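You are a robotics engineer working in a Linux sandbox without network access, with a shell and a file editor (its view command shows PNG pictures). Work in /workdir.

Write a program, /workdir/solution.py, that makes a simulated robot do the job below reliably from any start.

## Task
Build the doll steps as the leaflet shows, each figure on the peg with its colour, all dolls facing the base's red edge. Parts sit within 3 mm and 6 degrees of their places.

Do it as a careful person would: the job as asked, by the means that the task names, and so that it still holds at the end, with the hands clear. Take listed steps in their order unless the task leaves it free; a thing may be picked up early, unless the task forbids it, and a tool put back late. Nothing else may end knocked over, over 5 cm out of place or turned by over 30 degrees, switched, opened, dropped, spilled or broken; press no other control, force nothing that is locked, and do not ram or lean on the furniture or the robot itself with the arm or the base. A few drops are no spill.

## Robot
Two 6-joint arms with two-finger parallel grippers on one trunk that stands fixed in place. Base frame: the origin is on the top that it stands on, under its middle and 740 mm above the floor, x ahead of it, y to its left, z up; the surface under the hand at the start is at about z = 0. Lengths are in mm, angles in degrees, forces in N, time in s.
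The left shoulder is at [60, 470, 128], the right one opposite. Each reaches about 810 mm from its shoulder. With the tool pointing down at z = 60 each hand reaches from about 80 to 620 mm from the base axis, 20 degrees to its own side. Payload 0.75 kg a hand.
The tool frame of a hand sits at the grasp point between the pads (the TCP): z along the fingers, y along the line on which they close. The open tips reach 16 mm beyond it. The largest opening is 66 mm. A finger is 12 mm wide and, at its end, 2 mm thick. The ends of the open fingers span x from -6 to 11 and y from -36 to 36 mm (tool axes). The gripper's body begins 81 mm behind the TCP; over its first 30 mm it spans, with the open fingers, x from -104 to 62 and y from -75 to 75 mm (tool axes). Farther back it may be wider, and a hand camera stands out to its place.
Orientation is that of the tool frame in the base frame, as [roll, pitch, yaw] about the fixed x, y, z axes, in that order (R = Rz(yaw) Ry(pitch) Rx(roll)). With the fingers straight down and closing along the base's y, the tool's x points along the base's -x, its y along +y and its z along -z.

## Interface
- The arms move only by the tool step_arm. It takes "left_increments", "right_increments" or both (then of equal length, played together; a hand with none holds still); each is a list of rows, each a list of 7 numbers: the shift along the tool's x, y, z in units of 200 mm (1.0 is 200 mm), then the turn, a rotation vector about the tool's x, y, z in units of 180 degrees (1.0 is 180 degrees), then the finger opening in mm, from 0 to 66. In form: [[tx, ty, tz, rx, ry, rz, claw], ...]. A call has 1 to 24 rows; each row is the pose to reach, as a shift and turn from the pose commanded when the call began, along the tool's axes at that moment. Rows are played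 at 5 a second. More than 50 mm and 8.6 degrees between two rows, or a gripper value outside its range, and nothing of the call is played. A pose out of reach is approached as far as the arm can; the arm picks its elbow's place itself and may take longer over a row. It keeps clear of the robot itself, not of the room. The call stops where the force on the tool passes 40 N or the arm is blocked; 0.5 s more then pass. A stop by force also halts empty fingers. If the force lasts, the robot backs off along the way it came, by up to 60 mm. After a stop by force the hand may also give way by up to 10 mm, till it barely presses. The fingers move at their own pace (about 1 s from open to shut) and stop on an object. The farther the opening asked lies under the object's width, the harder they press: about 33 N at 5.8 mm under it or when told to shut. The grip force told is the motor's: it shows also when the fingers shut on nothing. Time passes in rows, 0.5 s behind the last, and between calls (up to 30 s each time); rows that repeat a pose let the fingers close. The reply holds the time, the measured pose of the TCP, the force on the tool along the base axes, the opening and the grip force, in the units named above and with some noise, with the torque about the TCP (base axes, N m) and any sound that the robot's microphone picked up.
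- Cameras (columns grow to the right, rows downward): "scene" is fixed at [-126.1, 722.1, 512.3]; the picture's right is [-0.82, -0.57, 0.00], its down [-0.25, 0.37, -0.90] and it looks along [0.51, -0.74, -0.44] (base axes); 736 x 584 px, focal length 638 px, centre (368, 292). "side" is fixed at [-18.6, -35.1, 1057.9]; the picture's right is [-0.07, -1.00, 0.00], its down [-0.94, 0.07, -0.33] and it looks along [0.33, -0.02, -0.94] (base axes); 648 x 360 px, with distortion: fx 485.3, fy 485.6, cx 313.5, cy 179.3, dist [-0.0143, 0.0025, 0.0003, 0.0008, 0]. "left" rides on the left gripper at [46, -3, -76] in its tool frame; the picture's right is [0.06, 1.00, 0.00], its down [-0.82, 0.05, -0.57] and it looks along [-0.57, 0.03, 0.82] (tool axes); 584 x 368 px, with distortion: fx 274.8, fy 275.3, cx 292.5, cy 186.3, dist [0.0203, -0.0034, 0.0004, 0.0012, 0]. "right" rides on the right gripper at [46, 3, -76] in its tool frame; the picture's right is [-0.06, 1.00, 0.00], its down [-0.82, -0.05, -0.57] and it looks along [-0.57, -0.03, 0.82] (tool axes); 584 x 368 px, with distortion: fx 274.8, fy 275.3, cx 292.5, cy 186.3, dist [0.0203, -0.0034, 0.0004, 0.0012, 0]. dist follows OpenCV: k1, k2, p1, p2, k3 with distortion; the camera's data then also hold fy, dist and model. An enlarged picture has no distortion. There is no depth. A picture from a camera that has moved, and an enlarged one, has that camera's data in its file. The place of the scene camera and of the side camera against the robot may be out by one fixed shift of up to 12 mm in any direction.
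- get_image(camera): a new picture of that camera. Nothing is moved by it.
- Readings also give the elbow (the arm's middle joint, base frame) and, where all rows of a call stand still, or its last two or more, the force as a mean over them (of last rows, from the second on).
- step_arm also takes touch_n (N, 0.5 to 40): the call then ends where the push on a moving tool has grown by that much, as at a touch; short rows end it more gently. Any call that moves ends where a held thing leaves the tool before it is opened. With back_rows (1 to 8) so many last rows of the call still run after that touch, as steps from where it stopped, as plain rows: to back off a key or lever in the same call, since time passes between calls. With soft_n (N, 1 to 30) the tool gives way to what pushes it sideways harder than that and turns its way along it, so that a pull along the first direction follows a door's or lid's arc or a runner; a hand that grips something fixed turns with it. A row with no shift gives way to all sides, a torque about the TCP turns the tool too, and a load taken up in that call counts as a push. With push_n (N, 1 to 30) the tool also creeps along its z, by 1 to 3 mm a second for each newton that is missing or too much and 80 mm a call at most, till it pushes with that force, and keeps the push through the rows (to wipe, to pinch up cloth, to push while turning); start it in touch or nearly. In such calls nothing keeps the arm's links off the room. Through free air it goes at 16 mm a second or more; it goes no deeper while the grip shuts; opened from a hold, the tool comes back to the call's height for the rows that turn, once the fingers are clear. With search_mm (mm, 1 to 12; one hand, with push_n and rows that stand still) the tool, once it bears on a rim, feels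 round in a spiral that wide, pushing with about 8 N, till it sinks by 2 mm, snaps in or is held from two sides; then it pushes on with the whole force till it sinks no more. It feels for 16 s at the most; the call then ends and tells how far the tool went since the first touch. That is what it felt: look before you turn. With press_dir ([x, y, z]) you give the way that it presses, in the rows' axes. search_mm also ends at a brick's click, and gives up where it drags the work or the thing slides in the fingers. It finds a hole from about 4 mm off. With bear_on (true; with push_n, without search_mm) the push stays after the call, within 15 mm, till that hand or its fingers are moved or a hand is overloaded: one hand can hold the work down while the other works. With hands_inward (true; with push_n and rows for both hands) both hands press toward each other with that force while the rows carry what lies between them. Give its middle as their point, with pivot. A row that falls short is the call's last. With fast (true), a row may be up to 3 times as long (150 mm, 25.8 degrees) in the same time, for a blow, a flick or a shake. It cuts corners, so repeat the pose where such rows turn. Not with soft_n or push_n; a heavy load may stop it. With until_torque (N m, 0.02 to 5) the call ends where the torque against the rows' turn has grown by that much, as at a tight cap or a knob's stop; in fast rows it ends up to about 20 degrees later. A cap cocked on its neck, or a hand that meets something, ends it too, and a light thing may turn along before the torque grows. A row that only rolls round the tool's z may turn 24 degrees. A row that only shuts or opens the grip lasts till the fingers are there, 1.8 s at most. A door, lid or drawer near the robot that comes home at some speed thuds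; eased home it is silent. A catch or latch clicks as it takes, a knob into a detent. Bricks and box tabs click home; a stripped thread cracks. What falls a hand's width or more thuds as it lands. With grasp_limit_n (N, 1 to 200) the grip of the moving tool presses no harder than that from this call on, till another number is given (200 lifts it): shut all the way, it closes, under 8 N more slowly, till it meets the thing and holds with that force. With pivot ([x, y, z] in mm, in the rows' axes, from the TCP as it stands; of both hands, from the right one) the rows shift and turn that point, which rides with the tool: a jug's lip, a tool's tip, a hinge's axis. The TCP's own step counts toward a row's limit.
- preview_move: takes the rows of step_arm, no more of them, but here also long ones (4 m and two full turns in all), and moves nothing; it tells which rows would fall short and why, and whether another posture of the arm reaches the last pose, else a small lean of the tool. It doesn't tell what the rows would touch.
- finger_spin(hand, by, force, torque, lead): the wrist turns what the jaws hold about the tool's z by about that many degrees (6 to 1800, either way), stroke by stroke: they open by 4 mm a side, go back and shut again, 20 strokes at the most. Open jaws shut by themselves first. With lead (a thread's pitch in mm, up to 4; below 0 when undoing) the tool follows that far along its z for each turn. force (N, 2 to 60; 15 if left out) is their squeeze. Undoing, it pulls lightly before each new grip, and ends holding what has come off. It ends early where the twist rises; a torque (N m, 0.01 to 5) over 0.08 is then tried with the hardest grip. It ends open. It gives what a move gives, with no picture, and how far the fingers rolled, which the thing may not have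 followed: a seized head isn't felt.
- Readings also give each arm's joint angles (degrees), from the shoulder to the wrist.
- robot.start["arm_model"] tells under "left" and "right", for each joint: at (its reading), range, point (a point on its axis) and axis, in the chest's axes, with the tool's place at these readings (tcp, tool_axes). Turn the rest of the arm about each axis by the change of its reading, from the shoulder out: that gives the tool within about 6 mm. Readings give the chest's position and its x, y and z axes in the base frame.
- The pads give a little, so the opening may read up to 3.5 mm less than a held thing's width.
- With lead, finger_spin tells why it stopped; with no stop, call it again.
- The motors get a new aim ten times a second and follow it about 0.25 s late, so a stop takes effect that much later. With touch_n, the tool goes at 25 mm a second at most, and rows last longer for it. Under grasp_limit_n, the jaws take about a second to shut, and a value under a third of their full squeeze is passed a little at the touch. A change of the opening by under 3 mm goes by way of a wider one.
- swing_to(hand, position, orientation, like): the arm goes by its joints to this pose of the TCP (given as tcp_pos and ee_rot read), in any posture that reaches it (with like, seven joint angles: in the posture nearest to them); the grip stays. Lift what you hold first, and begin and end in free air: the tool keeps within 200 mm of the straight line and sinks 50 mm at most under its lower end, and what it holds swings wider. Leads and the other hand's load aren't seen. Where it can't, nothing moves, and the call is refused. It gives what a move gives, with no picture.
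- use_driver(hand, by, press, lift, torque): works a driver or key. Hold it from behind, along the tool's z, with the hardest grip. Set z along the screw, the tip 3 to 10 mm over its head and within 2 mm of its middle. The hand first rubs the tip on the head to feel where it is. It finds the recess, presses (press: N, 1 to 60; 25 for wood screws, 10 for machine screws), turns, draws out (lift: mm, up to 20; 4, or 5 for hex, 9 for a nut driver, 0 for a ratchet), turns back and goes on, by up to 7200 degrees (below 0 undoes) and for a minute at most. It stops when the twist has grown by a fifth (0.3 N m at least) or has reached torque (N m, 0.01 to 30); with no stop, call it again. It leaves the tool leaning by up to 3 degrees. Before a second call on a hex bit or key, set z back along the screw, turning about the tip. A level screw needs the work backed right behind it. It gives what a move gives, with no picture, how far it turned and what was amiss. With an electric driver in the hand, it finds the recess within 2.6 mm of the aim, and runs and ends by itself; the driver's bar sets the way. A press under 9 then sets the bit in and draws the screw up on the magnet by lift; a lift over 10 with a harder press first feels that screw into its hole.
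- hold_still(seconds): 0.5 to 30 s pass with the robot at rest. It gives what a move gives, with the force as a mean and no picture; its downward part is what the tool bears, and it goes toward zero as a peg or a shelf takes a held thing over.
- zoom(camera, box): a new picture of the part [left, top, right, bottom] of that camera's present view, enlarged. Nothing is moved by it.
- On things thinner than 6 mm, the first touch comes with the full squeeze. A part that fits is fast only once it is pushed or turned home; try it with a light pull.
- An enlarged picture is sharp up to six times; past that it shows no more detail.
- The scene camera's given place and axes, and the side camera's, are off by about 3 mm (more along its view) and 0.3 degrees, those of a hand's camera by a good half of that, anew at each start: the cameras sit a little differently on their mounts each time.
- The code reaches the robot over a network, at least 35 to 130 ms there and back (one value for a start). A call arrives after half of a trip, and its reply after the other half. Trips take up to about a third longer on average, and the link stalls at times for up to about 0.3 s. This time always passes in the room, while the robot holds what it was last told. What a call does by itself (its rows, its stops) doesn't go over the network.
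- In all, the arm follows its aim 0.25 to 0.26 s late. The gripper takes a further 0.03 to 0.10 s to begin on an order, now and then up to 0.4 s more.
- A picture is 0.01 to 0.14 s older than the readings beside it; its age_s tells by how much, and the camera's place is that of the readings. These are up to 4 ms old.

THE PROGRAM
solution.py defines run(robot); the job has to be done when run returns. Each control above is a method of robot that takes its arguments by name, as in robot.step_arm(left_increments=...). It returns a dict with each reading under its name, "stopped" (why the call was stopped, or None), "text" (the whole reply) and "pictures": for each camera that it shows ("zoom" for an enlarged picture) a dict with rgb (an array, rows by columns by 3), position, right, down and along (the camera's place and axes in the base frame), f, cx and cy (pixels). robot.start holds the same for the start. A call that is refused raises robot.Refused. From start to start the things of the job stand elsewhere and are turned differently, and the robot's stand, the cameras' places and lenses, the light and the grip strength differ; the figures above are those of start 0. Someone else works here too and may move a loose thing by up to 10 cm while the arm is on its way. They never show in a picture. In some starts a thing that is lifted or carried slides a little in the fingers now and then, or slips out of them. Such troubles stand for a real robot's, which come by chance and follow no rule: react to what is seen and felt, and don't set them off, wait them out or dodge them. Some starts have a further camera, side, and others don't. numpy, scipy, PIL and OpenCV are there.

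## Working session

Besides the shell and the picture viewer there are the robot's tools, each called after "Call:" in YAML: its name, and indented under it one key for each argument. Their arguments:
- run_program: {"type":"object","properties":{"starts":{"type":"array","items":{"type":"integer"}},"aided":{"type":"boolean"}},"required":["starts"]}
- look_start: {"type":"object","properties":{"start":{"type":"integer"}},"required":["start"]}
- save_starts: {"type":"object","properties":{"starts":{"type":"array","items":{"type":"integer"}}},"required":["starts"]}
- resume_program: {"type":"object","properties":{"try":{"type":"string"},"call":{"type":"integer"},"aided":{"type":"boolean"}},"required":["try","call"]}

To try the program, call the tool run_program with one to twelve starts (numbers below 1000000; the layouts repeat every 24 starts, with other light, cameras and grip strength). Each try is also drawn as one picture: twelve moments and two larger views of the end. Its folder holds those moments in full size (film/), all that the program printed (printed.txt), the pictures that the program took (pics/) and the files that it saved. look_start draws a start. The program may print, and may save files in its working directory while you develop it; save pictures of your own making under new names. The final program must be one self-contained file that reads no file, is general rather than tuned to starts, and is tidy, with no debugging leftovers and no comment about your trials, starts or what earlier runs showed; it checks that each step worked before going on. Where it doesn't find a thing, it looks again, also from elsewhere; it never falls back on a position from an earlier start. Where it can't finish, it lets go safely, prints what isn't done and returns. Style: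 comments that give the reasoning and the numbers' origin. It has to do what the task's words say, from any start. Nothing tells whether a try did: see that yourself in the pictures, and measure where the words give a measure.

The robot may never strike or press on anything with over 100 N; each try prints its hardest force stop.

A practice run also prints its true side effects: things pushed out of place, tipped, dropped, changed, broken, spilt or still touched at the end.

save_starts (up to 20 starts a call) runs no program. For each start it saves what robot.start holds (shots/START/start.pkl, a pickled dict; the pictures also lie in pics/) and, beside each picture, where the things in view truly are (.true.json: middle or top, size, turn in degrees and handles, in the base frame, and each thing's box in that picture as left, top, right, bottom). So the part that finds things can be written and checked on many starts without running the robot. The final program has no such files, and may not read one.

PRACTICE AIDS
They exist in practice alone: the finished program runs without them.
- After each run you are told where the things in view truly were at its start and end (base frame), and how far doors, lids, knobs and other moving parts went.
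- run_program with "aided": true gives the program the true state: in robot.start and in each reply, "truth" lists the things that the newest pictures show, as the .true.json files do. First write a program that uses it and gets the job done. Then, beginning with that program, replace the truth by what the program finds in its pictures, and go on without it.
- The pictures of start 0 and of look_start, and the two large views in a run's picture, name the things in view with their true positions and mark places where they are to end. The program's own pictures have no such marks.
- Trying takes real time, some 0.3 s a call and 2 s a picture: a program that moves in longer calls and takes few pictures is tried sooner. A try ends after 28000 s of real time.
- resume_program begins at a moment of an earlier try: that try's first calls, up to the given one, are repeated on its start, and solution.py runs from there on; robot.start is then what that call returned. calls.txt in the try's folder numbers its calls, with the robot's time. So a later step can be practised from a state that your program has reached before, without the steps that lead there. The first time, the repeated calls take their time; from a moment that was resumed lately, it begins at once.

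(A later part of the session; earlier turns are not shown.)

```bash
cd /workdir; cat src/i_hands.py
```

```text
from g_bench import *

# A part goes depth mm down into its joint, once its marks are within across mm of their places.
# A side has half a millimetre of play each way and no taper. It enters with its front end dipped and
# 1.5 mm short of the groove's end, and slides up to that as it is levelled.
# The other hand's camera sees that best when it looks along watch (degrees from the part's x).
Joint = namedtuple("Joint", "depth marks across watch")
JOINTS = {"side": Joint(BASE_TOP - GROOVE_FLOOR, np.array([(0, -81, 0), (0, 81, 0)]), 0.5, None),
          "tread": Joint(12, np.array([(-SIDE_X, PEG_Y, 0), (SIDE_X, PEG_Y, 0)]), 0.7, 90),
          "arch": Joint(7, np.array([(-SIDE_X, 0, -7), (SIDE_X, 0, -7)]), 0.7, 90),
          "doll": Joint(8, np.zeros((1, 3)), 0.6, 0), "pot": Joint(8, np.zeros((1, 3)), 0.6, 0)}
# The hand comes in from, and goes back by, so many mm along its fingers.
BACK = shift(0, 0, -55)
# A part is lifted so many mm straight up, which clears the racks, the pegs and the tray's rim.
LIFT = 35.0


class Part(Body):
    """A piece of the kit. kind is base, side, tread, arch, doll or pot."""

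    def __init__(self, name, kind, shape):
        super().__init__(name, shape, np.eye(4))
        self.kind, self.seated, self.figure = kind, False, kind in ("doll", "pot")
        self.yaw_doubt, self.taken_from, self.astray = np.pi * (kind == "doll"), None, False
        # The share of its edge points that a picture has to bear out; black hair hides some.
        self.share = 0.45 if self.figure else 0.6

    @property
    def upright(self):
        return self.T[2, 2] > np.cos(20 * DEG)

    @property
    def middle(self):
        return apply(self.T, self.shape.centre)

    def corners(self, margin=0.0):
        return apply(self.T, list(product(*zip(self.shape.lo - margin, self.shape.hi + margin))))

    def spin(self, angle):
        self.local = self.local @ flat(0, 0, 0, angle)


class Hands(Bench):
    """Looking at, taking and setting down single parts."""

    def usual_doubt(self, part):
        if part.parent in (a.hand for a in self.arms):
            if part.kind == "base":
                return part.doubt(shift(*part.parent.T[:3, 3]), (2, 2, 1), (0.5, 0.5, 4))
            return part.doubt(part.parent.T, (1.5, 0.7, 1.5), (1.5, 2, 1))
        if part.seated and not part.figure:
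            # The joints have half a millimetre of play, in which the upright parts can lean.
            return part.doubt(part.T, (0.3, 0.3, 0.2), (0.6 * (part.kind == "arch"), 0.6 * (part.kind == "side"), 0.1))
        if not part.upright:
            return part.level_doubt(2.5, 4, 1.5, 3)
        return part.level_doubt(2.5, 0) if part.figure else part.level_doubt(1.5, 0.7)

    def measure(self, views, doubts=None):
        """Fits the large parts in view, and those that have a doubt given (None for the usual one)."""
        parts = [b for b in self.things if isinstance(b, Part) and not b.figure]
        free = {b: self.usual_doubt(b) for b in parts if any(in_sight(v, b) for v in views)}
        free.update({b: self.usual_doubt(b) if d is None else d for b, d in (doubts or {}).items()})
        result = self.eyes.locate(views, free, [self.tray, *free], self.things)
        TRACE("fit", views, result)
        return result

    def retrace(self, views, part):
        """A held part may have slid along the pads, mostly down, or turned round the line on which they close,
        or come to lie flat against them."""
        hand, start = part.parent.T, part.local
        tries = [(3, start)]
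        for change in [*(shift(*drop * hand[2, :3] * [-1, 0, -1]) for drop in (0, -8, 10, 20, 30)),
                       *(pose(rot_y(turn * DEG)) for turn in (-20, 20, -40, 40)),
                       *(pose(rot_x(turn * DEG)) for turn in (-13, 13))]:
            part.local = change @ start
            for mm, degrees in (((5, 1, 5), (4, 12, 3)), (1, 2)):
                result = fit(views, {part: part.doubt(hand, mm, degrees)}, [part], self.things)
            tries.append((result.seen[part] * (result.support[part] - 0.35), part.local))
        part.local = max(tries, key=lambda t: t[0])[1]

    def confirm(self, views, part, doubt=None):
        """Measures the part, which has to be about where it is thought to be."""
        held = any(part is a.held for a in self.arms)
        result = self.measure(views, {part: doubt})
        if not result.shows(part, part.share):
            if held and part.kind != "base":
                self.retrace(views, part)
            else:
                self.measure(views, {part: 3 * self.usual_doubt(part)})
            result = self.measure(views, {part: None})
        # A held part may show only edge-on; while the fingers have not shut, it is still between them.
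        if not held and not result.shows(part, part.share):
            raise Trouble(f"the {part.name} is not where it was")
        return result

    def read_face(self, arm, doll):
        """Measures a doll and its heading in an enlarged picture."""
        view = self.eyes.snap(arm, doll.corners(6))
        self.confirm([view], doll)
        if doll.kind == "doll":
            turn, doubt = facing(doll, view, [b for b in self.things if b is not doll])
            # A look at the back of the head does not replace a good one at the face that agrees with it.
            if doubt <= doll.yaw_doubt or abs(turn) > 2 * doubt + doll.yaw_doubt:
                doll.spin(turn)
                doll.yaw_doubt = doubt

    def pick(self, arm, part, grasp, rise=0.0):
        """Grips the part, with a look from above it and another from between the fingers.

        The way down, and up again by rise mm, is first put to the robot's guard, lest the hand be caught below.
        """
        cameras = [a for a in self.arms if a is arm or a.held is part]
        arm.sync()
        self.make_room(arm, part.T @ grasp.T)
        self.travel(arm, part.T @ grasp.T @ BACK, grasp.opening)
        self.confirm([self.eyes.snap(a) for a in cameras], part)
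        T = part.T @ grasp.T
        arm.rows([q - arm.lag(q) for q in self.course(arm, [shift(0, 0, -2) @ T, shift(0, 0, rise) @ T], 12)])
        self.line(arm, T @ shift(0, 0, -22), step=10, within=2.0)
        self.line(arm, part.T @ grasp.T, step=8)
        # Someone may have moved the part while the hand came down.
        self.confirm([self.eyes.snap(a) for a in cameras], part)
        self.settle(arm, part.T @ grasp.T, np.zeros((1, 3)), 1.2, 1.5)
        TRACE("at grasp", six(inv(part.T @ grasp.T) @ arm.hand.T) / spread(1, 1))
        arm.play([arm.aim], 0)
        arm.play([arm.aim])
        TRACE("width", arm.width)
        if not -4.5 < arm.width - grasp.width < 4.5:
            raise Trouble(f"the fingers missed the {part.name}")
        # Shutting centres the part between the pads.
        aside = apply(inv(arm.hand.T) @ part.T, grasp.T[:3, 3])[1]
        part.put(shift(*-aside * arm.hand.T[:3, 1]) @ part.T, arm.hand)
        arm.held, arm.held_width, part.seated = part, arm.width, False

    def lift(self, arm):
        part = arm.held
        self.line(arm, shift(0, 0, 14) @ arm.hand.T, shift(0, 0, LIFT) @ arm.hand.T, step=6)
        self.confirm([self.eyes.snap(arm)], part, part.doubt(arm.hand.T, (2, 1, 2), (3, 3, 1)))
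        if part.kind == "doll":
            part.yaw_doubt += 2 * DEG
            self.read_face(arm, part)

    def release(self, arm, parent):
        """Opens by 6 mm a side, which keeps the fingers off the neighbours, and backs off."""
        part, arm.held = arm.held, None
        part.put(part.T, parent)
        arm.play([arm.aim], arm.held_width + 12)
        self.line(arm, arm.hand.T @ shift(0, 0, -20), arm.hand.T @ BACK, step=10)

    def set_down(self, arm, T):
        """Stands or lays the held part on open ground at the pose T."""
        part = arm.held
        self.make_room(arm, T @ inv(part.local))
        self.travel(arm, shift(0, 0, 30) @ T @ inv(part.local))
        self.confirm([self.eyes.snap(arm)], part)
        self.line(arm, shift(0, 0, 7) @ T @ inv(part.local), step=8, within=2.0)
        # The soft joints take up the last millimetre, so the part is down before it is let go.
        self.line(arm, shift(0, 0, -1) @ T @ inv(part.local), step=2.5)
        self.release(arm, self.tray)
        part.put(shift(*(part.T - T)[:2, 3]) @ T, self.tray)
        self.confirm([self.eyes.snap(arm)], part)

    def insert(self, arm, seat):
        """Lowers the held part into its joint, with both cameras on it. seat() is where it belongs."""
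        part, watcher = arm.held, self.other(arm)
        depth, marks, across, watch = JOINTS[part.kind]

        dipped = part.kind == "side"
        entry = shift(0, 1.5, 2) @ pose(rot_x(1.4 * DEG)) if dipped else np.eye(4)

        def hand(height, offset=entry):
            return shift(0, 0, height) @ seat() @ offset @ inv(part.local)

        def miss(offset):
            """How far the marks are beside, and each of them above, their places."""
            off = apply(part.T, marks) - apply(seat() @ offset, marks)
            return np.linalg.norm(off[:, :2], axis=1).max(), off[:, 2]

        def sight():
            points = np.vstack([apply(seat(), marks), apply(part.T, marks)])
            points = np.vstack([points + np.array(d) for d in product((-22, 22), (-22, 22), (-5, 25))])
            result = self.confirm([self.eyes.snap(arm), self.eyes.snap(watcher, points)], part)
            TRACE("err", part.name, six(inv(seat()) @ part.T) / spread(1, 1))
            if not result.shows(part, 0.35):
                raise Trouble(f"the {part.name} does not show as it should")
            if result.found < 0.45:
                raise Trouble(f"the place for the {part.name} has changed")

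        # A tread comes down a little in front of its place, clear of the next step's riser.
        self.make_room(arm, hand(0))
        self.travel(arm, shift(*seat()[:3, 1] * (-8 if part.kind == "tread" else 0)) @ hand(depth + 25))
        rims = np.vstack([apply(seat(), marks) + [0, 0, depth + z] for z in (0, 10)])
        try:
            self.face(watcher, rims, (170, 210, 260, 320), (20, 35, 50, 62), ignore=[part],
                      prefer=None if watch is None else lambda h: abs(wrap(h - yaw_of(seat()) - watch * DEG)))
        except NoWay:
            print(f"The {part.name} goes in with one camera on it.")
        sight()
        for _ in range(4):
            if self.reach(arm, [hand(depth)], arm.width, [part]) < -2:
                raise NoWay(f"the {part.name} sits too crooked in the fingers")
            self.line(arm, hand(depth + 14), hand(depth + 8), step=6)
            for _ in range(3):
                sight()
                before = arm.q
                self.settle(arm, hand(depth), apply(part.local, marks), across, 1.5, hover=6.5)
                if arm.q is before:
                    break
            beside, above = miss(entry)
            if beside < 3:
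                # The shoulder alone takes the part past the rim; from there the joint guides it.
                lever = np.linalg.norm((arm.hand.T[:3, 3] - arm.shoulder)[:2])
                drop = (above.max() - depth + 3) / lever
                arm.follow([arm.q + np.eye(6)[1] * drop * share for share in (0.25, 0.5, 0.7, 0.85, 1)])
                TRACE("entered", six(inv(seat()) @ part.T) / spread(1, 1), arm.force)
                self.line(arm, *[hand(depth - 3, shift(0, -1.5, 0))] * dipped, hand(-1, np.eye(4)), step=2.5)
                sight()
                beside, above = miss(np.eye(4))
                if beside < 4 and above.max() < 0.5 * depth:
                    return
                TRACE("BLOCKED")
                self.line(arm, shift(0, 0, 12) @ arm.hand.T, step=5)
            else:
                TRACE("ADRIFT", beside)
                arm.sync()
        raise Trouble(f"the {part.name} does not go in")
```

```bash
cd /workdir; cat src/k_plan.py
```

```text
from j_search import *


def figure_grasps(figure):
    """The ways to hold a figure as it now lies. Widths are those that the shut fingers read."""
    if figure.upright:
        # A doll is taken by its head, the pot by its belly; at 25 degrees the camera sees the face.
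        for turn, tilt in product(range(-180, 180, 15), (25, 33, 17, 42, 8, -12, -25)):
            # Tilted back and gripping with the fingertips, the hand gets nearest to its own foot.
            cost, tips = abs(tilt - 25) / 10, shift(-6, 0, -6) if tilt < 0 else np.eye(4)
            if figure.kind == "doll":
                yield Grasp(cost + abs(turn) / 60, down((0, 0, HEAD_Z), 90 + turn, tilt) @ tips, 19, 37)
            else:
                yield Grasp(cost, down((0, 0, 23), 90, tilt) @ tips, 32, 48, turn * DEG)
        return
    # From above, with the fingertips. Fingers that point to its foot can stand it up: at the best tilt, the
    # hand's housing clears the ground while the figure lies, and the camera does when it stands.
    # A doll is taken by the waist, or by the hem where something else is close to that.
    best, holds = (52, [(0, 31, 21), (4, 10, 29)]) if figure.kind == "doll" else (57, [(0, 19, 32)])
    spin = np.arctan2(-figure.T[2, 0], figure.T[2, 1]) + np.pi
    for (cost, height, width), aside, tilt, roll, short, extra in product(
            holds, (0, -15, 15, -30, 30), (best, best - 8, best + 10, 90, 115, 130), (0, np.pi), (6, 9, 12), (20, 13)):
        cost += abs(aside) / 10 + abs(tilt - best) / 20 + roll / 3 + short / 6 - extra / 10
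        yield Grasp(cost, down((0, 0, height), 90, tilt) @ flat(0, 0, -short, roll), width, width + extra,
                    spin + aside * DEG)


@cache
def working_grasps(part):
    """The ways to hold a side, a tread or the arch for its joint: from above, over its centre of mass."""
    if part.kind == "tread":
        # Rolled a little, the palm keeps off the arch in the next rack. Off its rack, the grip is shallower.
        across = [Grasp(abs(x) / 25 + heading / 180 + abs(tilt - 20) / 10 + abs(roll) / 10 + (z - 11) / 3,
                        down((x, 0, z + 0.4 * abs(roll)), heading, tilt) @ pose(rot_x(roll * DEG)), 51, OPEN)
                  for x, z, heading, tilt, roll in product((0, -25, 25), (11, 18.7), (0, 180), (20, 28, 12, 38),
                                                           (0, -5, 5, -7, 7))]
        # If no finger fits beside it, the tips take a peg near its middle, 1 mm above the board.
        return across + [Grasp(8 + (heading % 180 == 0) * (1 + abs(x) / 10) + tilt / 10,
                               down((x, PEG_Y, TREAD_TOP + 1 + tilt / 12), heading, tilt) @ shift(-3, 0, -16), 7, 24)
                         for x, heading, tilt in product(TREADS[part.name][1].values(), (90, -90, 0, 180), (0, 12))
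                         if abs(x) < 40]
    points, across, width = ([(0, 15, 55), (0, 30, 85)], 90, 8) if part.kind == "side" else ([(0, 0, 94)], 0, 7)
    return [Grasp(k + flip / 180 + abs(tilt - 22) / 10, down(point, across + flip, tilt), width, width + 17)
            for (k, point), flip, tilt in product(enumerate(points), (0, 180), (22, 30, 12, 40))]


@cache
def passing_grasps(kind, away=0):
    """The ways to pick up such a part when it has fallen over, and to hold it for the other hand.

    With away (1 or -1), the hand shifts and leans to one side, off something that the part lies against.
    """
    x, y, z = np.eye(3)
    # Each is a point, the way of the fingers, the line on which they close, and the width there.
    if kind == "tread":
        holds = [((at, 0, 4 - 7 * k), k * z, y, 51) for at, k in product((-65, 65, -100, 100), (-1, 1))]
    elif kind == "side":
        holds = [((0, 15, 20), z, x, 8), ((0, 55, 40), -y, x, 8)]
        for k in (-1, 1):
            holds += [((12.5 * k, 54, 84), -k * x, y, 53), ((12.5 * k, -40, 17.5), -k * x, z, 34)]
    else:
        holds = []
        for a, k in product(np.array([90, 55, 125, 25, 155]) * DEG, (-1, 1)):
            point, out = arch_line(a), unit(64 * np.cos(a) * x + SIDE_X * np.sin(a) * z)
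            holds += [(point + 12 * k * y, -k * y, out, 17), (point, k * out, y, 7)]
    aside = pose(rot_x(15 * DEG * away), (0, 5 * away, 0))
    return [Grasp(3 + abs(tilt) / 20 + short + 6 * abs(away), pose(np.c_[np.cross(line, way), line, way], point)
                  @ aside @ pose(rot_y(tilt * DEG)) @ flat(0, 0, -short, roll), width, min(width + 18, OPEN))
            for (point, way, line, width), tilt, roll, short in product(holds, (0, -20, 20), (0, np.pi), (0, 1.5, 3))]


def hands_apart(one, other):
    """The room between two hands that hold the same part with these grasps."""
    a, b = hand_balls(one.opening), hand_balls(other.opening)
    return np.min(cdist(apply(one.T, a[:, :3]), apply(other.T, b[:, :3])) - a[:, 3:] - b[:, 3])


class Planner(Search):
    """Choosing a grasp and the place to go with it."""

    # Half the base's diagonal, 158 mm, fits between the racks only round this point of the tray.
    HUB = shift(0, -15, TRAY_TOP)

    def site(self):
        """Where the steps are built. Turned by 30 degrees, their front looks at the right shoulder, and
        the left arm lays the treads along their length. Both arms reach best on the robot's middle line."""
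        x, y, z = (self.tray.T @ self.HUB)[:3, 3]
        return self.base.T if self.base.seated else flat(x, y - np.clip(y, -12, 12), z, -30 * DEG)

    def base_path(self):
        """The base's way to its site in steps of 12 mm or 5 degrees: to the hub, round, and on."""
        hub, site = (self.tray.T @ self.HUB)[:3, 3], self.site()
        yaw = yaw_of(self.base.T)
        turn = wrap(yaw_of(site) - yaw)
        stops = [np.r_[self.base.T[:2, 3], hub[2], yaw], np.r_[site[:3, 3], yaw + turn]]
        if abs(turn) > 12 * DEG:
            stops[1:1] = [np.r_[hub, yaw], np.r_[hub, yaw + turn]]
        path = stops[:1]
        for a, b in zip(stops, stops[1:]):
            path += list(np.linspace(a, b, int(np.linalg.norm((b - a) / [12, 12, 12, 5 * DEG]) + 1.8))[1:])
        return [flat(*p) for p in path]

    def by_the_foot(self, points):
        """Whether figures at these points are so near the right arm's foot that the guard may bar the hand."""
        return np.linalg.norm((points - self.right.shoulder)[..., :2], axis=-1) < 160

    def in_the_way(self, points, spare=0):
        """Whether figures at these points would be swept by the base, or not stand handy in front of the steps."""
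        points = np.c_[points[:, :2], np.full(len(points), TRAY_TOP + 10)]
        swept = np.min([self.base.shape.distance(apply(inv(T), points)) for T in self.base_path()], 0)
        return (swept < 45 + spare) | (apply(inv(self.site()), points)[:, 1] > -135 - spare) | self.by_the_foot(points)

    def neighbours(self, part, within):
        """The loose figures within so many mm of the part, the nearest first."""
        loose = [f for f in self.figures.values() if f is not part and f in self.things and not f.seated]
        away = {f: part.shape.distance(apply(inv(part.T), [f.middle]))[0] for f in loose}
        return sorted((f for f in loose if away[f] < within), key=away.get)

    def spots(self, figure):
        """Up to twelve free and level places for a figure, the best first, each with its cost."""
        xy = np.array(list(product(range(130, 541, 15), range(-520, 0, 15))), float)
        ring = 22 * np.array([(np.cos(a), np.sin(a)) for a in np.arange(16) * np.pi / 8])
        heights = Ground([self.room, self.tray]).under(xy[:, None] + np.vstack([ring, ring / 2, [0, 0]]))
        z = np.where(heights[:, 0] > TRAY_TOP / 2, TRAY_TOP, 0)
        column = np.stack([np.c_[xy, z + height, np.full(len(z), 30)] for height in (15, 50)], 1)
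        free = self.room_for(column, (self.room, self.tray, figure)).min(1) + 30
        # At 330 mm from its shoulder, the right hand can come from nearly all sides.
        cost = abs(np.linalg.norm(xy - self.right.shoulder[:2], axis=1) - 330) / 70 + (70 - free) / 12
        good = (abs(heights - z[:, None]).max(1) < 1.5) & (free > 34) & ~self.in_the_way(xy, 15)
        # A figure by the arm's foot may have to be pushed out, which takes room.
        for other in self.neighbours(figure, np.inf):
            good &= ~self.by_the_foot(other.middle) | (np.linalg.norm(xy - other.middle[:2], axis=1) > 220)
        chosen = []
        for i in np.flatnonzero(good)[np.argsort(cost[good])]:
            if len(chosen) < 12 and all(np.linalg.norm(xy[i] - p[:2]) > 50 for _, p in chosen):
                chosen.append((cost[i], np.r_[xy[i], z[i]]))
        return chosen

    def fits(self, arm, part, T, width, ignore=()):
        """The hand's clearance when it brings the part to, or takes it from, the tool pose T."""
        return self.reach(arm, [T, T @ shift(0, 0, -22), T @ BACK, shift(0, 0, LIFT + 3) @ T], width, [part, *ignore])

    def stopovers(self, part):
        """Where a figure can be put down on the way to its peg, as groups of poses, the best group first.

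        It stands where the right hand can take it from the front, as it has to for the peg; or it stands; or,
        if it can't be stood up from where it lies, it lies where the right hand can do that; or it lies elsewhere.
        """
        handy, upright, turnable, lying = groups = [], [], [], []
        grasp = next(figure_grasps(part))
        front = down((0, 0, HEAD_Z if part.kind == "doll" else 23), 90, 25)
        for (cost, p), turn in product(self.spots(part), range(-180, 180, 30)):
            away, cost = np.arctan2(*(p - self.right.shoulder)[1::-1]), cost + abs(turn) / 90
            T = flat(*p, away + (turn - 90) * DEG)
            ready = self.fits(self.right, part, T @ front, 50) > (8 if part.kind == "doll" else 2)
            (handy if ready else upright).append((cost, T))
            if not part.upright:
                R = rot_z(away + np.pi + turn * DEG - np.arctan2(part.T[1, 2], part.T[0, 2])) @ part.T[:3, :3]
                lowest = np.min((part.shape.points - part.shape.centre) @ R[2])
                T = pose(R, p - [0, 0, lowest] - R @ part.shape.centre)
                # It may roll a little when let go, so the grasp has to work at other headings too.
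                ready = all(self.fits(self.right, part, shift(*p) @ flat(0, 0, 0, roll * DEG) @ shift(*-p) @ T
                                      @ flat(0, 0, 0, grasp.spin) @ grasp.T @ shift(0, 0, -3), grasp.opening) > 0.3
                            for roll in (-12, 12))
                # Chance has a say, so that a figure is not laid on the same place for ever.
                (turnable if ready else lying).append((cost + (2 - ready) * self.rng.uniform(), T))
        return [[T for _, T in sorted(group, key=lambda c: c[0])] for group in groups]

    def can_seat(self, arm, part, grasp, seat):
        """A part goes in with the hand over its middle, and a doll with its face toward the camera."""
        hold = grasp.T
        if hold[2, 2] > -np.cos(44 * DEG) or abs(hold[0, 3]) > 40:
            return False
        if part.figure and (arm is not self.right or abs(hold[1, 1]) > np.sin(50 * DEG) or hold[0, 1] > 0):
            return False
        return self.fits(arm, part, seat @ hold, grasp.width + 12) > 0.5

    def seaters(self, arm, part, seat):
        return [g for g in sorted(working_grasps(part), key=lambda g: g.cost) if self.can_seat(arm, part, g, seat)]

    def options(self, part, ignore=()):
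        """The grasps that an arm can reach now, the best first."""
        found = []
        grasps = (figure_grasps(part) if part.figure else
                  sum((passing_grasps(part.kind, away) for away in (0, -1, 1)), working_grasps(part)))
        for grasp, arm in product(grasps, self.arms):
            T = part.T @ flat(0, 0, 0, grasp.spin) @ grasp.T
            room = self.fits(arm, part, T, grasp.opening, ignore) if T[2, 2] < -0.5 else -1
            if room > 0.3:
                usual = self.left if part.kind in ("tread", "arch") else self.right
                found.append((grasp.cost + max(6 - room, 0) / 3 + 2 * (arm is not usual), arm, grasp))
        return [(arm, grasp) for _, arm, grasp in sorted(found, key=lambda o: o[0])]

    def plans(self, part, seat, ignore=()):
        """Each arm and grasp with which the part can go on: straight to the seat if possible, else
        a figure to a stopover and a large part to the other hand."""
        options = self.options(part, ignore)
        if seat is not None:
            yield from ((arm, grasp) for arm, grasp in options if self.can_seat(arm, part, grasp, seat))
        if not part.figure:
            seaters = {arm: self.seaters(self.other(arm), part, seat)[:20] for arm in self.arms}
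            yield from sorted(options, key=lambda o: not any(hands_apart(o[1], g) > 12 for g in seaters[o[0]]))
            return
        for group in self.stopovers(part) if options else ():
            for arm, grasp in options[:60]:
                spin = flat(0, 0, 0, grasp.spin)
                if any(self.fits(arm, part, (T if T[2, 2] > 0.99 else T @ spin) @ grasp.T, grasp.width + 12) > 1.5
                       for T in group):
                    yield arm, grasp

    def takeovers(self, giver, seat):
        """Grasps with which the other hand can take over what the giver holds: first those for the
        joint, then those that leave room for the giver to take it back for the joint."""
        part, hold = giver.held, giver.grasp
        yield from [g for g in self.seaters(self.other(giver), part, seat) if hands_apart(hold, g) > 12][:6]
        back = self.seaters(giver, part, seat)[:6]
        rooms = [(min(hands_apart(hold, g), max(hands_apart(g, b) for b in back), 25) - g.cost
                  - np.linalg.norm(g.T[:3, 3] - part.shape.skin[0].mean(0)) / 20, g)
                 for g in passing_grasps(part.kind) if back and hands_apart(hold, g) > 12]
        yield from [g for _, g in sorted(rooms, key=lambda r: -r[0])[:8]]

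    def meeting(self, giver, grasp):
        """A tool pose for the giver, in free air, at which the other hand reaches the grasp; or None."""
        part, taker, found = giver.held, self.other(giver), []
        for turn in Rotation.random(2500, self.rng).as_matrix():
            T = pose(turn, self.rng.uniform((200, -100, 150), (400, 100, 300)) - turn @ part.shape.centre)
            q = []
            for arm, hold in ((giver, giver.grasp.T), (taker, grasp.T)):
                q += [arm.solve(T @ hold @ back, spare=8) for back in (np.eye(4), BACK) if all(p is not None for p in q)]
            if any(p is None for p in q) or max(np.max(abs(q[k] - q[k + 1])) for k in (0, 2)) > 35 * DEG:
                continue
            ours, theirs = self.balls(giver, q[0], OPEN), taker.balls(q[3], OPEN)
            links = np.min(cdist(ours[:, :3], theirs[-13:, :3]) - ours[:, 3:] - theirs[-13:, 3])
            if min(links, self.room_for(np.vstack([ours, theirs]), [part]).min()) > 30:
                # Little swinging of the part, and a taker that looks down, as it was calibrated.
                found.append((np.linalg.norm(q[0] - giver.q) + 2 * (T @ grasp.T)[2, 2], T @ giver.grasp.T))
        return min(found, key=lambda f: f[0])[1] if found else None

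    def sweep(self, arm, figure):
        """A held side's pose behind a figure, and the level push that takes the figure off the arm's foot.

        The side's lower edge runs 5 mm above the tray, where it still catches a figure that lies on the table.
        """
        side, middle = arm.held, figure.middle
        out, found = (middle - arm.shoulder) * [1, 1, 0], []
        level = Ground([self.room, self.tray]).under(middle[:2])
        for turn, length in product(range(-90, 91, 15), (140, 110, 80, 50)):
            way = rot_z(turn * DEG) @ unit(out)
            # The figure must not be jammed against anything, such as the tray's rim.
            track = [(*(middle + s * way)[:2], 16 + (level > 17) * level, 15) for s in range(20, length + 30, 10)]
            room = self.room_for(np.array(track), [self.room, figure, side]).min()
            behind = middle - way * (np.max((middle - apply(figure.T, figure.shape.points)) @ way) + 10)
            cost = max(210 - np.linalg.norm(out + length * way), 0) / 20 + length / 100 + 5 / (abs(room) + 1)
            # The side's end reaches past the figure's middle. Its other end may be raised, over the neighbours.
            for past, pitch, end in product((60, 26, 12, 6, 2), (0, 15, 30, 45), (-1, 1)):
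                high = past * np.tan(pitch * DEG)
                start = (flat(*behind[:2], TRAY_TOP + 5, np.arctan2(way[1], way[0]) + np.pi * (end * turn < 0))
                         @ shift(0, end * past, 0) @ pose(rot_x(-end * pitch * DEG)) @ shift(0, -end * 81, 0))
                if room > 0 and TRAY_TOP + high < middle[2] + 10:
                    found.append((cost + abs(turn) / 60 + high / 8 + 6 / past, start, length * way))
        for _, start, push in sorted(found, key=lambda f: f[0]):
            poses = [shift(0, 0, 70) @ start, *(shift(*s * push) @ start for s in np.linspace(0, 1, 8))]
            if self.reach(arm, [T @ inv(side.local) for T in poses], arm.width, [side, figure]) > 4:
                edges = np.vstack([apply(T, side.shape.points[::5]) for T in poses])
                if self.room_for(np.c_[edges, np.zeros(len(edges))], [side, figure]).min() > 4:
                    return start, push
        raise NoWay(f"there is no room to push the {figure.name} out")

    def base_stroke(self):
        """The arm, the grasp on a groove's outer wall, and the poses of the longest drag along the path."""
        path, best = self.base_path(), (1, None)
        for arm, x, y, heading, tilt in product(self.arms[::-1], (-122.5, 122.5), (0, -30, 30, -60, 60), (-90, 90), (25, 10)):
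            T, steps = down((x, y, BASE_TOP + 9), heading, tilt), 0
            while steps < len(path) and self.reach(
                    arm, [path[max(steps - 1, 0)] @ T, path[steps] @ T, path[steps] @ T @ BACK], 15, [self.base]) > 2:
                steps += 1
            if steps > best[0]:
                best = (steps, (arm, Grasp(0, T, 11, 15), path[:steps]))
            if steps == len(path):
                break
        if best[1] is None:
            raise NoWay("no hand reaches the base")
        return best[1]
```

```bash
cd /workdir; cat src/l_job.py
```

```text
from k_plan import *


class Job(Planner):
    """The leaflet's steps, each checked, and what to do when one fails."""

    def __init__(self, robot):
        super().__init__(robot)
        self.robot, self.pending = robot, set()
        # For each part in the leaflet's order: what carries it, and its place on that.
        self.places = {side: (self.base, shift(x, 0, GROOVE_FLOOR)) for side, x in zip(self.sides, (-SIDE_X, SIDE_X))}
        for tread, y, top in zip(self.treads, STEP_YS, STEP_TOPS):
            self.places[tread] = (self.base, shift(0, y, top))
        self.places[self.arch] = (self.treads[-1], shift(0, ARCH_Y, TREAD_TOP))
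        for tread in self.treads[::-1]:
            for paint, x in reversed(TREADS[tread.name][1].items()):
                self.places[self.figures[paint]] = (tread, shift(x, PEG_Y, TREAD_TOP))

    def seat(self, part):
        carrier, place = self.places[part]
        # A tread goes by the pegs of the two sides, which have some play in their grooves.
        return (between(*(s.T for s in self.sides), 0.5) if part.kind == "tread" else carrier.T) @ place

    def check(self, part):
        """Notes and tells whether the part, as last measured, is home: to 3 mm and 3.5 degrees."""
        off = inv(self.seat(part)) @ part.T
        marks = JOINTS[part.kind].marks
        turned = part.kind != "pot" and abs(yaw_of(off)) + max(part.yaw_doubt - 2 * DEG, 0) > 3.5 * DEG
        TRACE("check", part.name, six(off) / spread(1, 1), part.yaw_doubt / DEG)
        part.seated = np.linalg.norm(apply(off, marks) - marks, axis=1).max() < 3 and off[2, 2] > 0.997 and not turned
        if part.seated:
            part.put(part.T, self.places[part][0])
        return part.seated

    def mount(self, arm, seat, carrier):
        """Puts the held part into a joint, lets go, and measures where it has come to rest."""
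        part = arm.held
        self.insert(arm, seat)
        self.release(arm, carrier)
        part.put(seat() @ flat(0, 0, 0, yaw_of(inv(seat()) @ part.T) * part.figure), carrier)
        self.confirm([self.eyes.snap(a) for a in self.arms], part, part.doubt(part.T, 2, 0 if part.figure else 2))
        if part.kind == "doll":
            part.yaw_doubt += 2 * DEG
            self.read_face(arm, part)

    def rack(self, part):
        return self.tray.T @ shift(*RACKS[part.name])

    def can_put(self, arm, T):
        return self.fits(arm, arm.held, T @ arm.grasp.T, arm.grasp.opening) > 0.3

    def put_aside(self, arm):
        """Takes the held part to its rack or a stopover, as the hand really holds it, or else back."""
        part = arm.held
        for T in [*(sum(self.stopovers(part), []) if part.figure else [self.rack(part)]), part.taken_from]:
            if T is part.taken_from or self.can_put(arm, T):
                try:
                    TRACE("aside", part.name, T[:3, 3], yaw_of(T) / DEG, T[2, 2])
                    # The sides' and the arch's racks are as tight as their joints.
                    if T is not part.taken_from and part.kind in ("side", "arch"):
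                        return self.mount(arm, partial(self.rack, part), self.tray)
                    return self.set_down(arm, T)
                except NoWay:
                    if arm.held is None:
                        raise
        raise NoWay(f"there is no place to put the {part.name} down")

    def hand_over(self, giver):
        """Passes a large part to the other hand in mid-air, which is how a fallen one is righted."""
        part, taker = giver.held, self.other(giver)
        for grasp in self.takeovers(giver, self.seat(part)):
            T = self.meeting(giver, grasp)
            TRACE("meeting", part.name, giver.name, six(grasp.T) / spread(1, 1), None if T is None else six(T) / spread(1, 1))
            if T is not None:
                with suppress(NoWay):
                    self.make_room(giver, T)
                    self.travel(giver, T)
                    self.pick(taker, part, grasp)
                    self.release(giver, taker.hand)
                if taker.held:
                    return taker
        raise NoWay(f"the {part.name} can't be handed over")

    def take(self, part, seat):
        """Picks the part up by the best plan that the arm can travel to; tells which arm has it."""
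        near = self.neighbours(part, 85)
        # If figures hem the part in, they are moved first; if they are stuck too, they may be brushed.
        for ignore in ((), near):
            failed = []
            for arm, grasp in self.plans(part, seat, ignore):
                # Six grasps are tried at the most, and none that is much like one that failed.
                T = part.T @ flat(0, 0, 0, grasp.spin) @ grasp.T
                if any(max(gap(T, other)) < 10 for other in failed):
                    continue
                part.spin(grasp.spin)
                TRACE("take", part.name, arm.name, six(grasp.T) / spread(1, 1), grasp.cost)
                try:
                    part.taken_from = part.T
                    self.pick(arm, part, grasp, LIFT)
                    self.lift(arm)
                    return arm
                except NoWay as why:
                    TRACE("noway", why)
                    if arm.held:
                        return arm
                    part.spin(-grasp.spin)
                    failed.append(T)
                if len(failed) == 6:
                    break
            for figure in near:
                if not ignore and figure not in self.pending and self.options(part, [figure]):
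                    self.persist(figure, self.move_aside)
                    return None
        raise NoWay(f"no hand reaches the {part.name}")

    def examine(self, part):
        """Before a figure is taken, its pose has to be known well enough to choose the grasp."""
        if part.figure and not part.upright:
            self.seek(part)
        if part.figure and (part.yaw_doubt > 12 * DEG or not part.upright):
            self.inspect(part)

    def move_aside(self, figure):
        self.examine(figure)
        arm = self.take(figure, None)
        if arm:
            self.put_aside(arm)
        return arm is not None

    def clear(self, figure):
        """Tells whether the figure is out of the way; if not, it is carried toward the right arm."""
        if not self.in_the_way(figure.middle[None])[0]:
            return True
        self.move_aside(figure)
        return False

    def clear_figures(self):
        """The nearest first, as they may bar the way to the others; then those that could not be had."""
        figures = sorted(self.figures.values(), key=lambda f: np.linalg.norm(f.middle - self.right.shoulder))
        for figure in [f for f in figures if not self.persist(f, self.clear)]:
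            if figure in self.things and self.options(figure):
                self.persist(figure, self.clear)

    def rake(self, side, figure):
        """Takes a side out of its groove, pushes the figure along with it, and puts it back."""
        arm = self.assemble(side) and self.take(side, self.seat(side))
        if not arm:
            return False
        with suppress(NoWay):
            start, push = self.sweep(arm, figure)
            TRACE("sweep", figure.name, figure.middle, start[:3, 3], yaw_of(start) / DEG, push)
            self.travel(arm, shift(0, 0, 70) @ start @ inv(side.local))
            self.confirm([self.eyes.snap(arm)], side)
            hold, T = side.local, start @ inv(side.local)
            self.line(arm, shift(0, 0, 66) @ T, within=1.5)
            # Had it caught on the foot's housing by now, the side would have turned in the fingers.
            self.line(arm, shift(0, 0, 45) @ T, step=5)
            self.confirm([self.eyes.snap(arm)], side)
            TRACE("turned", gap(hold, side.local))
            if gap(hold, side.local)[1] < 4:
                self.line(arm, T, shift(*push) @ T, step=5)
                figure.put(shift(*push) @ figure.T, self.tray)
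                T = shift(*0.9 * push) @ T
                self.line(arm, T, step=8)
            self.line(arm, shift(0, 0, 70) @ T, step=8)
        self.mount(arm, partial(self.seat, side), self.base)
        return self.check(side)

    def rake_figures(self):
        """The robot keeps its hand off its own foot, so a figure that is still there is pushed out with a side."""
        for figure in list(self.figures.values()) * 3:
            if figure in self.things and self.by_the_foot(figure.middle):
                for other in self.neighbours(figure, 160):
                    self.persist(other, self.move_aside)
                self.persist(self.sides[1], partial(self.rake, figure=figure), patience=1)
                self.persist(self.sides[1], self.assemble)
                figure.astray = True
                self.persist(figure, self.clear)

    def set_base(self, base):
        """One stroke of sliding the base over the felt, if it is not at its site yet."""
        def level():
            return flat(*base.T[:2, 3], TRAY_TOP, yaw_of(base.T))

        self.inspect(base)
        TRACE("base", base.T[:3, 3], yaw_of(base.T) / DEG)
        base.seated = np.all(np.less(gap(base.T, self.site()), (10, 6)))
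        if base.seated:
            return True
        arm, grasp, path = self.base_stroke()
        TRACE("stroke", arm.name, len(path), len(self.base_path()), six(grasp.T) / spread(1, 1))
        self.park(self.other(arm))
        self.pick(arm, base, grasp)
        for k in range(1, len(path), 4):
            self.line(arm, *(T @ inv(base.local) for T in path[k:k + 4]), step=20)
            self.confirm([self.eyes.snap(arm)], base)
        # The wrist and the pads give under the felt's drag, so the hand aims past the end by what is missing.
        goal = path[-1] @ inv(base.local)
        for _ in range(2):
            goal = path[-1] @ inv(level()) @ goal
            TRACE("short", gap(level(), path[-1]))
            if np.all(np.less(gap(level(), path[-1]), (5, 2.5))) or self.reach(arm, [goal], 15, [base]) < 0:
                break
            self.line(arm, goal, step=10)
            self.confirm([self.eyes.snap(arm)], base)
        self.release(arm, self.tray)
        base.put(level(), self.tray)
        return False

    def assemble(self, part):
        """One carry of a part toward its place, if it is not there yet."""
        self.examine(part)
        if self.check(part):
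            return True
        arm = self.take(part, self.seat(part))
        if arm is None:
            return False
        if part.kind == "pot":
            part.spin(np.arctan2(*-inv(part.local)[:2, 1][::-1]))
        for _ in range(0 if part.figure else 3):
            # An upright part that this hand can't seat is better taken anew from its rack than handed over.
            if not (self.can_seat(arm, part, arm.grasp, self.seat(part)) or part.upright and self.can_put(arm, self.rack(part))):
                arm = self.hand_over(arm)
        if part.yaw_doubt < 4 * DEG and self.can_seat(arm, part, arm.grasp, self.seat(part)):
            self.mount(arm, partial(self.seat, part), self.places[part][0])
            return self.check(part)
        self.put_aside(arm)
        return False

    def let_go(self, arm):
        """Frees a hand after a mishap. What it still holds is put aside, or else lowered where it is."""
        part = arm.held
        if part and abs(arm.width - arm.held_width) < 5 and part is not self.base:
            with suppress(NoWay):
                self.line(arm, shift(0, 0, 20) @ arm.hand.T, step=6)
            try:
                return self.put_aside(arm)
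            except Trouble as trouble:
                print(f"While putting it aside: {trouble}.")
        if arm.held:
            self.things.remove(part)
            R = rot_z(yaw_of(part.T)) if part.upright else part.T[:3, :3]
            rest = pose(R, self.ground().rest(part.shape, R[None], part.middle[None, :2])[0])
            self.things.append(part)
            if abs(arm.width - arm.held_width) < 5 and rest[2, 3] < part.T[2, 3]:
                with suppress(Trouble):
                    self.line(arm, rest @ arm.grasp.T, step=5)
            part.put(rest, self.tray)
            arm.held = None
        arm.play([arm.aim], max(arm.grip, arm.width + 12))
        if self.room_for(arm.balls(arm.q, arm.width)).min() < 25:
            with suppress(NoWay):
                self.line(arm, arm.hand.T @ shift(0, 0, -20), arm.hand.T @ BACK, step=10)

    def recover(self, part):
        """Looks for a part after a mishap, first where it should be."""
        if part in self.things:
            with suppress(Trouble):
                return self.inspect(part)
        self.seek(part)
        self.inspect(part)

    def persist(self, part, step, patience=6):
        """Repeats step(part) till it reports success, with a fresh look after each of so many mishaps."""
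        self.pending.add(part)
        mishaps, blocked, done = 0, 0, False
        for _ in range(14):
            try:
                if part.astray or part not in self.things:
                    self.recover(part)
                part.astray = False
                done = step(part)
            except Trouble as trouble:
                print(f"Trying again, as {trouble}.")
                TRACE("TROUBLE", part.name, trouble)
                reply = self.robot.hold_still(seconds=1)
                for arm in sorted(self.arms, key=lambda a: a.held is not None):
                    arm.take(reply)
                    with suppress(Trouble):
                        self.let_go(arm)
                # What was twice out of reach or out of sight will be so a third time.
                blocked += isinstance(trouble, NoWay) or part not in self.things
                part.astray, mishaps = True, mishaps + 1
            if done or mishaps == patience or blocked == 2:
                break
        self.pending.remove(part)
        return done

    def review(self, part):
        self.inspect(part)
        return self.check(part) or self.assemble(part)

    def build(self):
        for arm in self.arms:
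            arm.sync()
        self.take_stock()
        self.clear_figures()
        if not (self.persist(self.base, self.set_base) and all(self.persist(s, self.assemble) for s in self.sides)):
            return
        # With the sides out of their rack, the figures that stood behind them can be reached.
        self.clear_figures()
        self.rake_figures()
        for part in self.places:
            # Figures stand each for itself; all else carries what follows.
            if not self.persist(part, self.assemble) and part.kind in ("side", "tread"):
                return
        # A later move may have brushed a figure, so each is looked at once more.
        for figure in self.figures.values():
            self.persist(figure, self.review)


def run(robot):
    job = Job(robot)
    TRACE("job", job)
    try:
        job.build()
    except Trouble as trouble:
        print(f"Giving up, as {trouble}.")
    for arm in job.arms:
        with suppress(Trouble):
            if arm.held:
                job.let_go(arm)
            job.park(arm)
    missing = [part.name for part in job.places if not part.seated]
    print("Not in place: " + ", ".join(missing) + "." if missing else "The doll steps are built.")
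```

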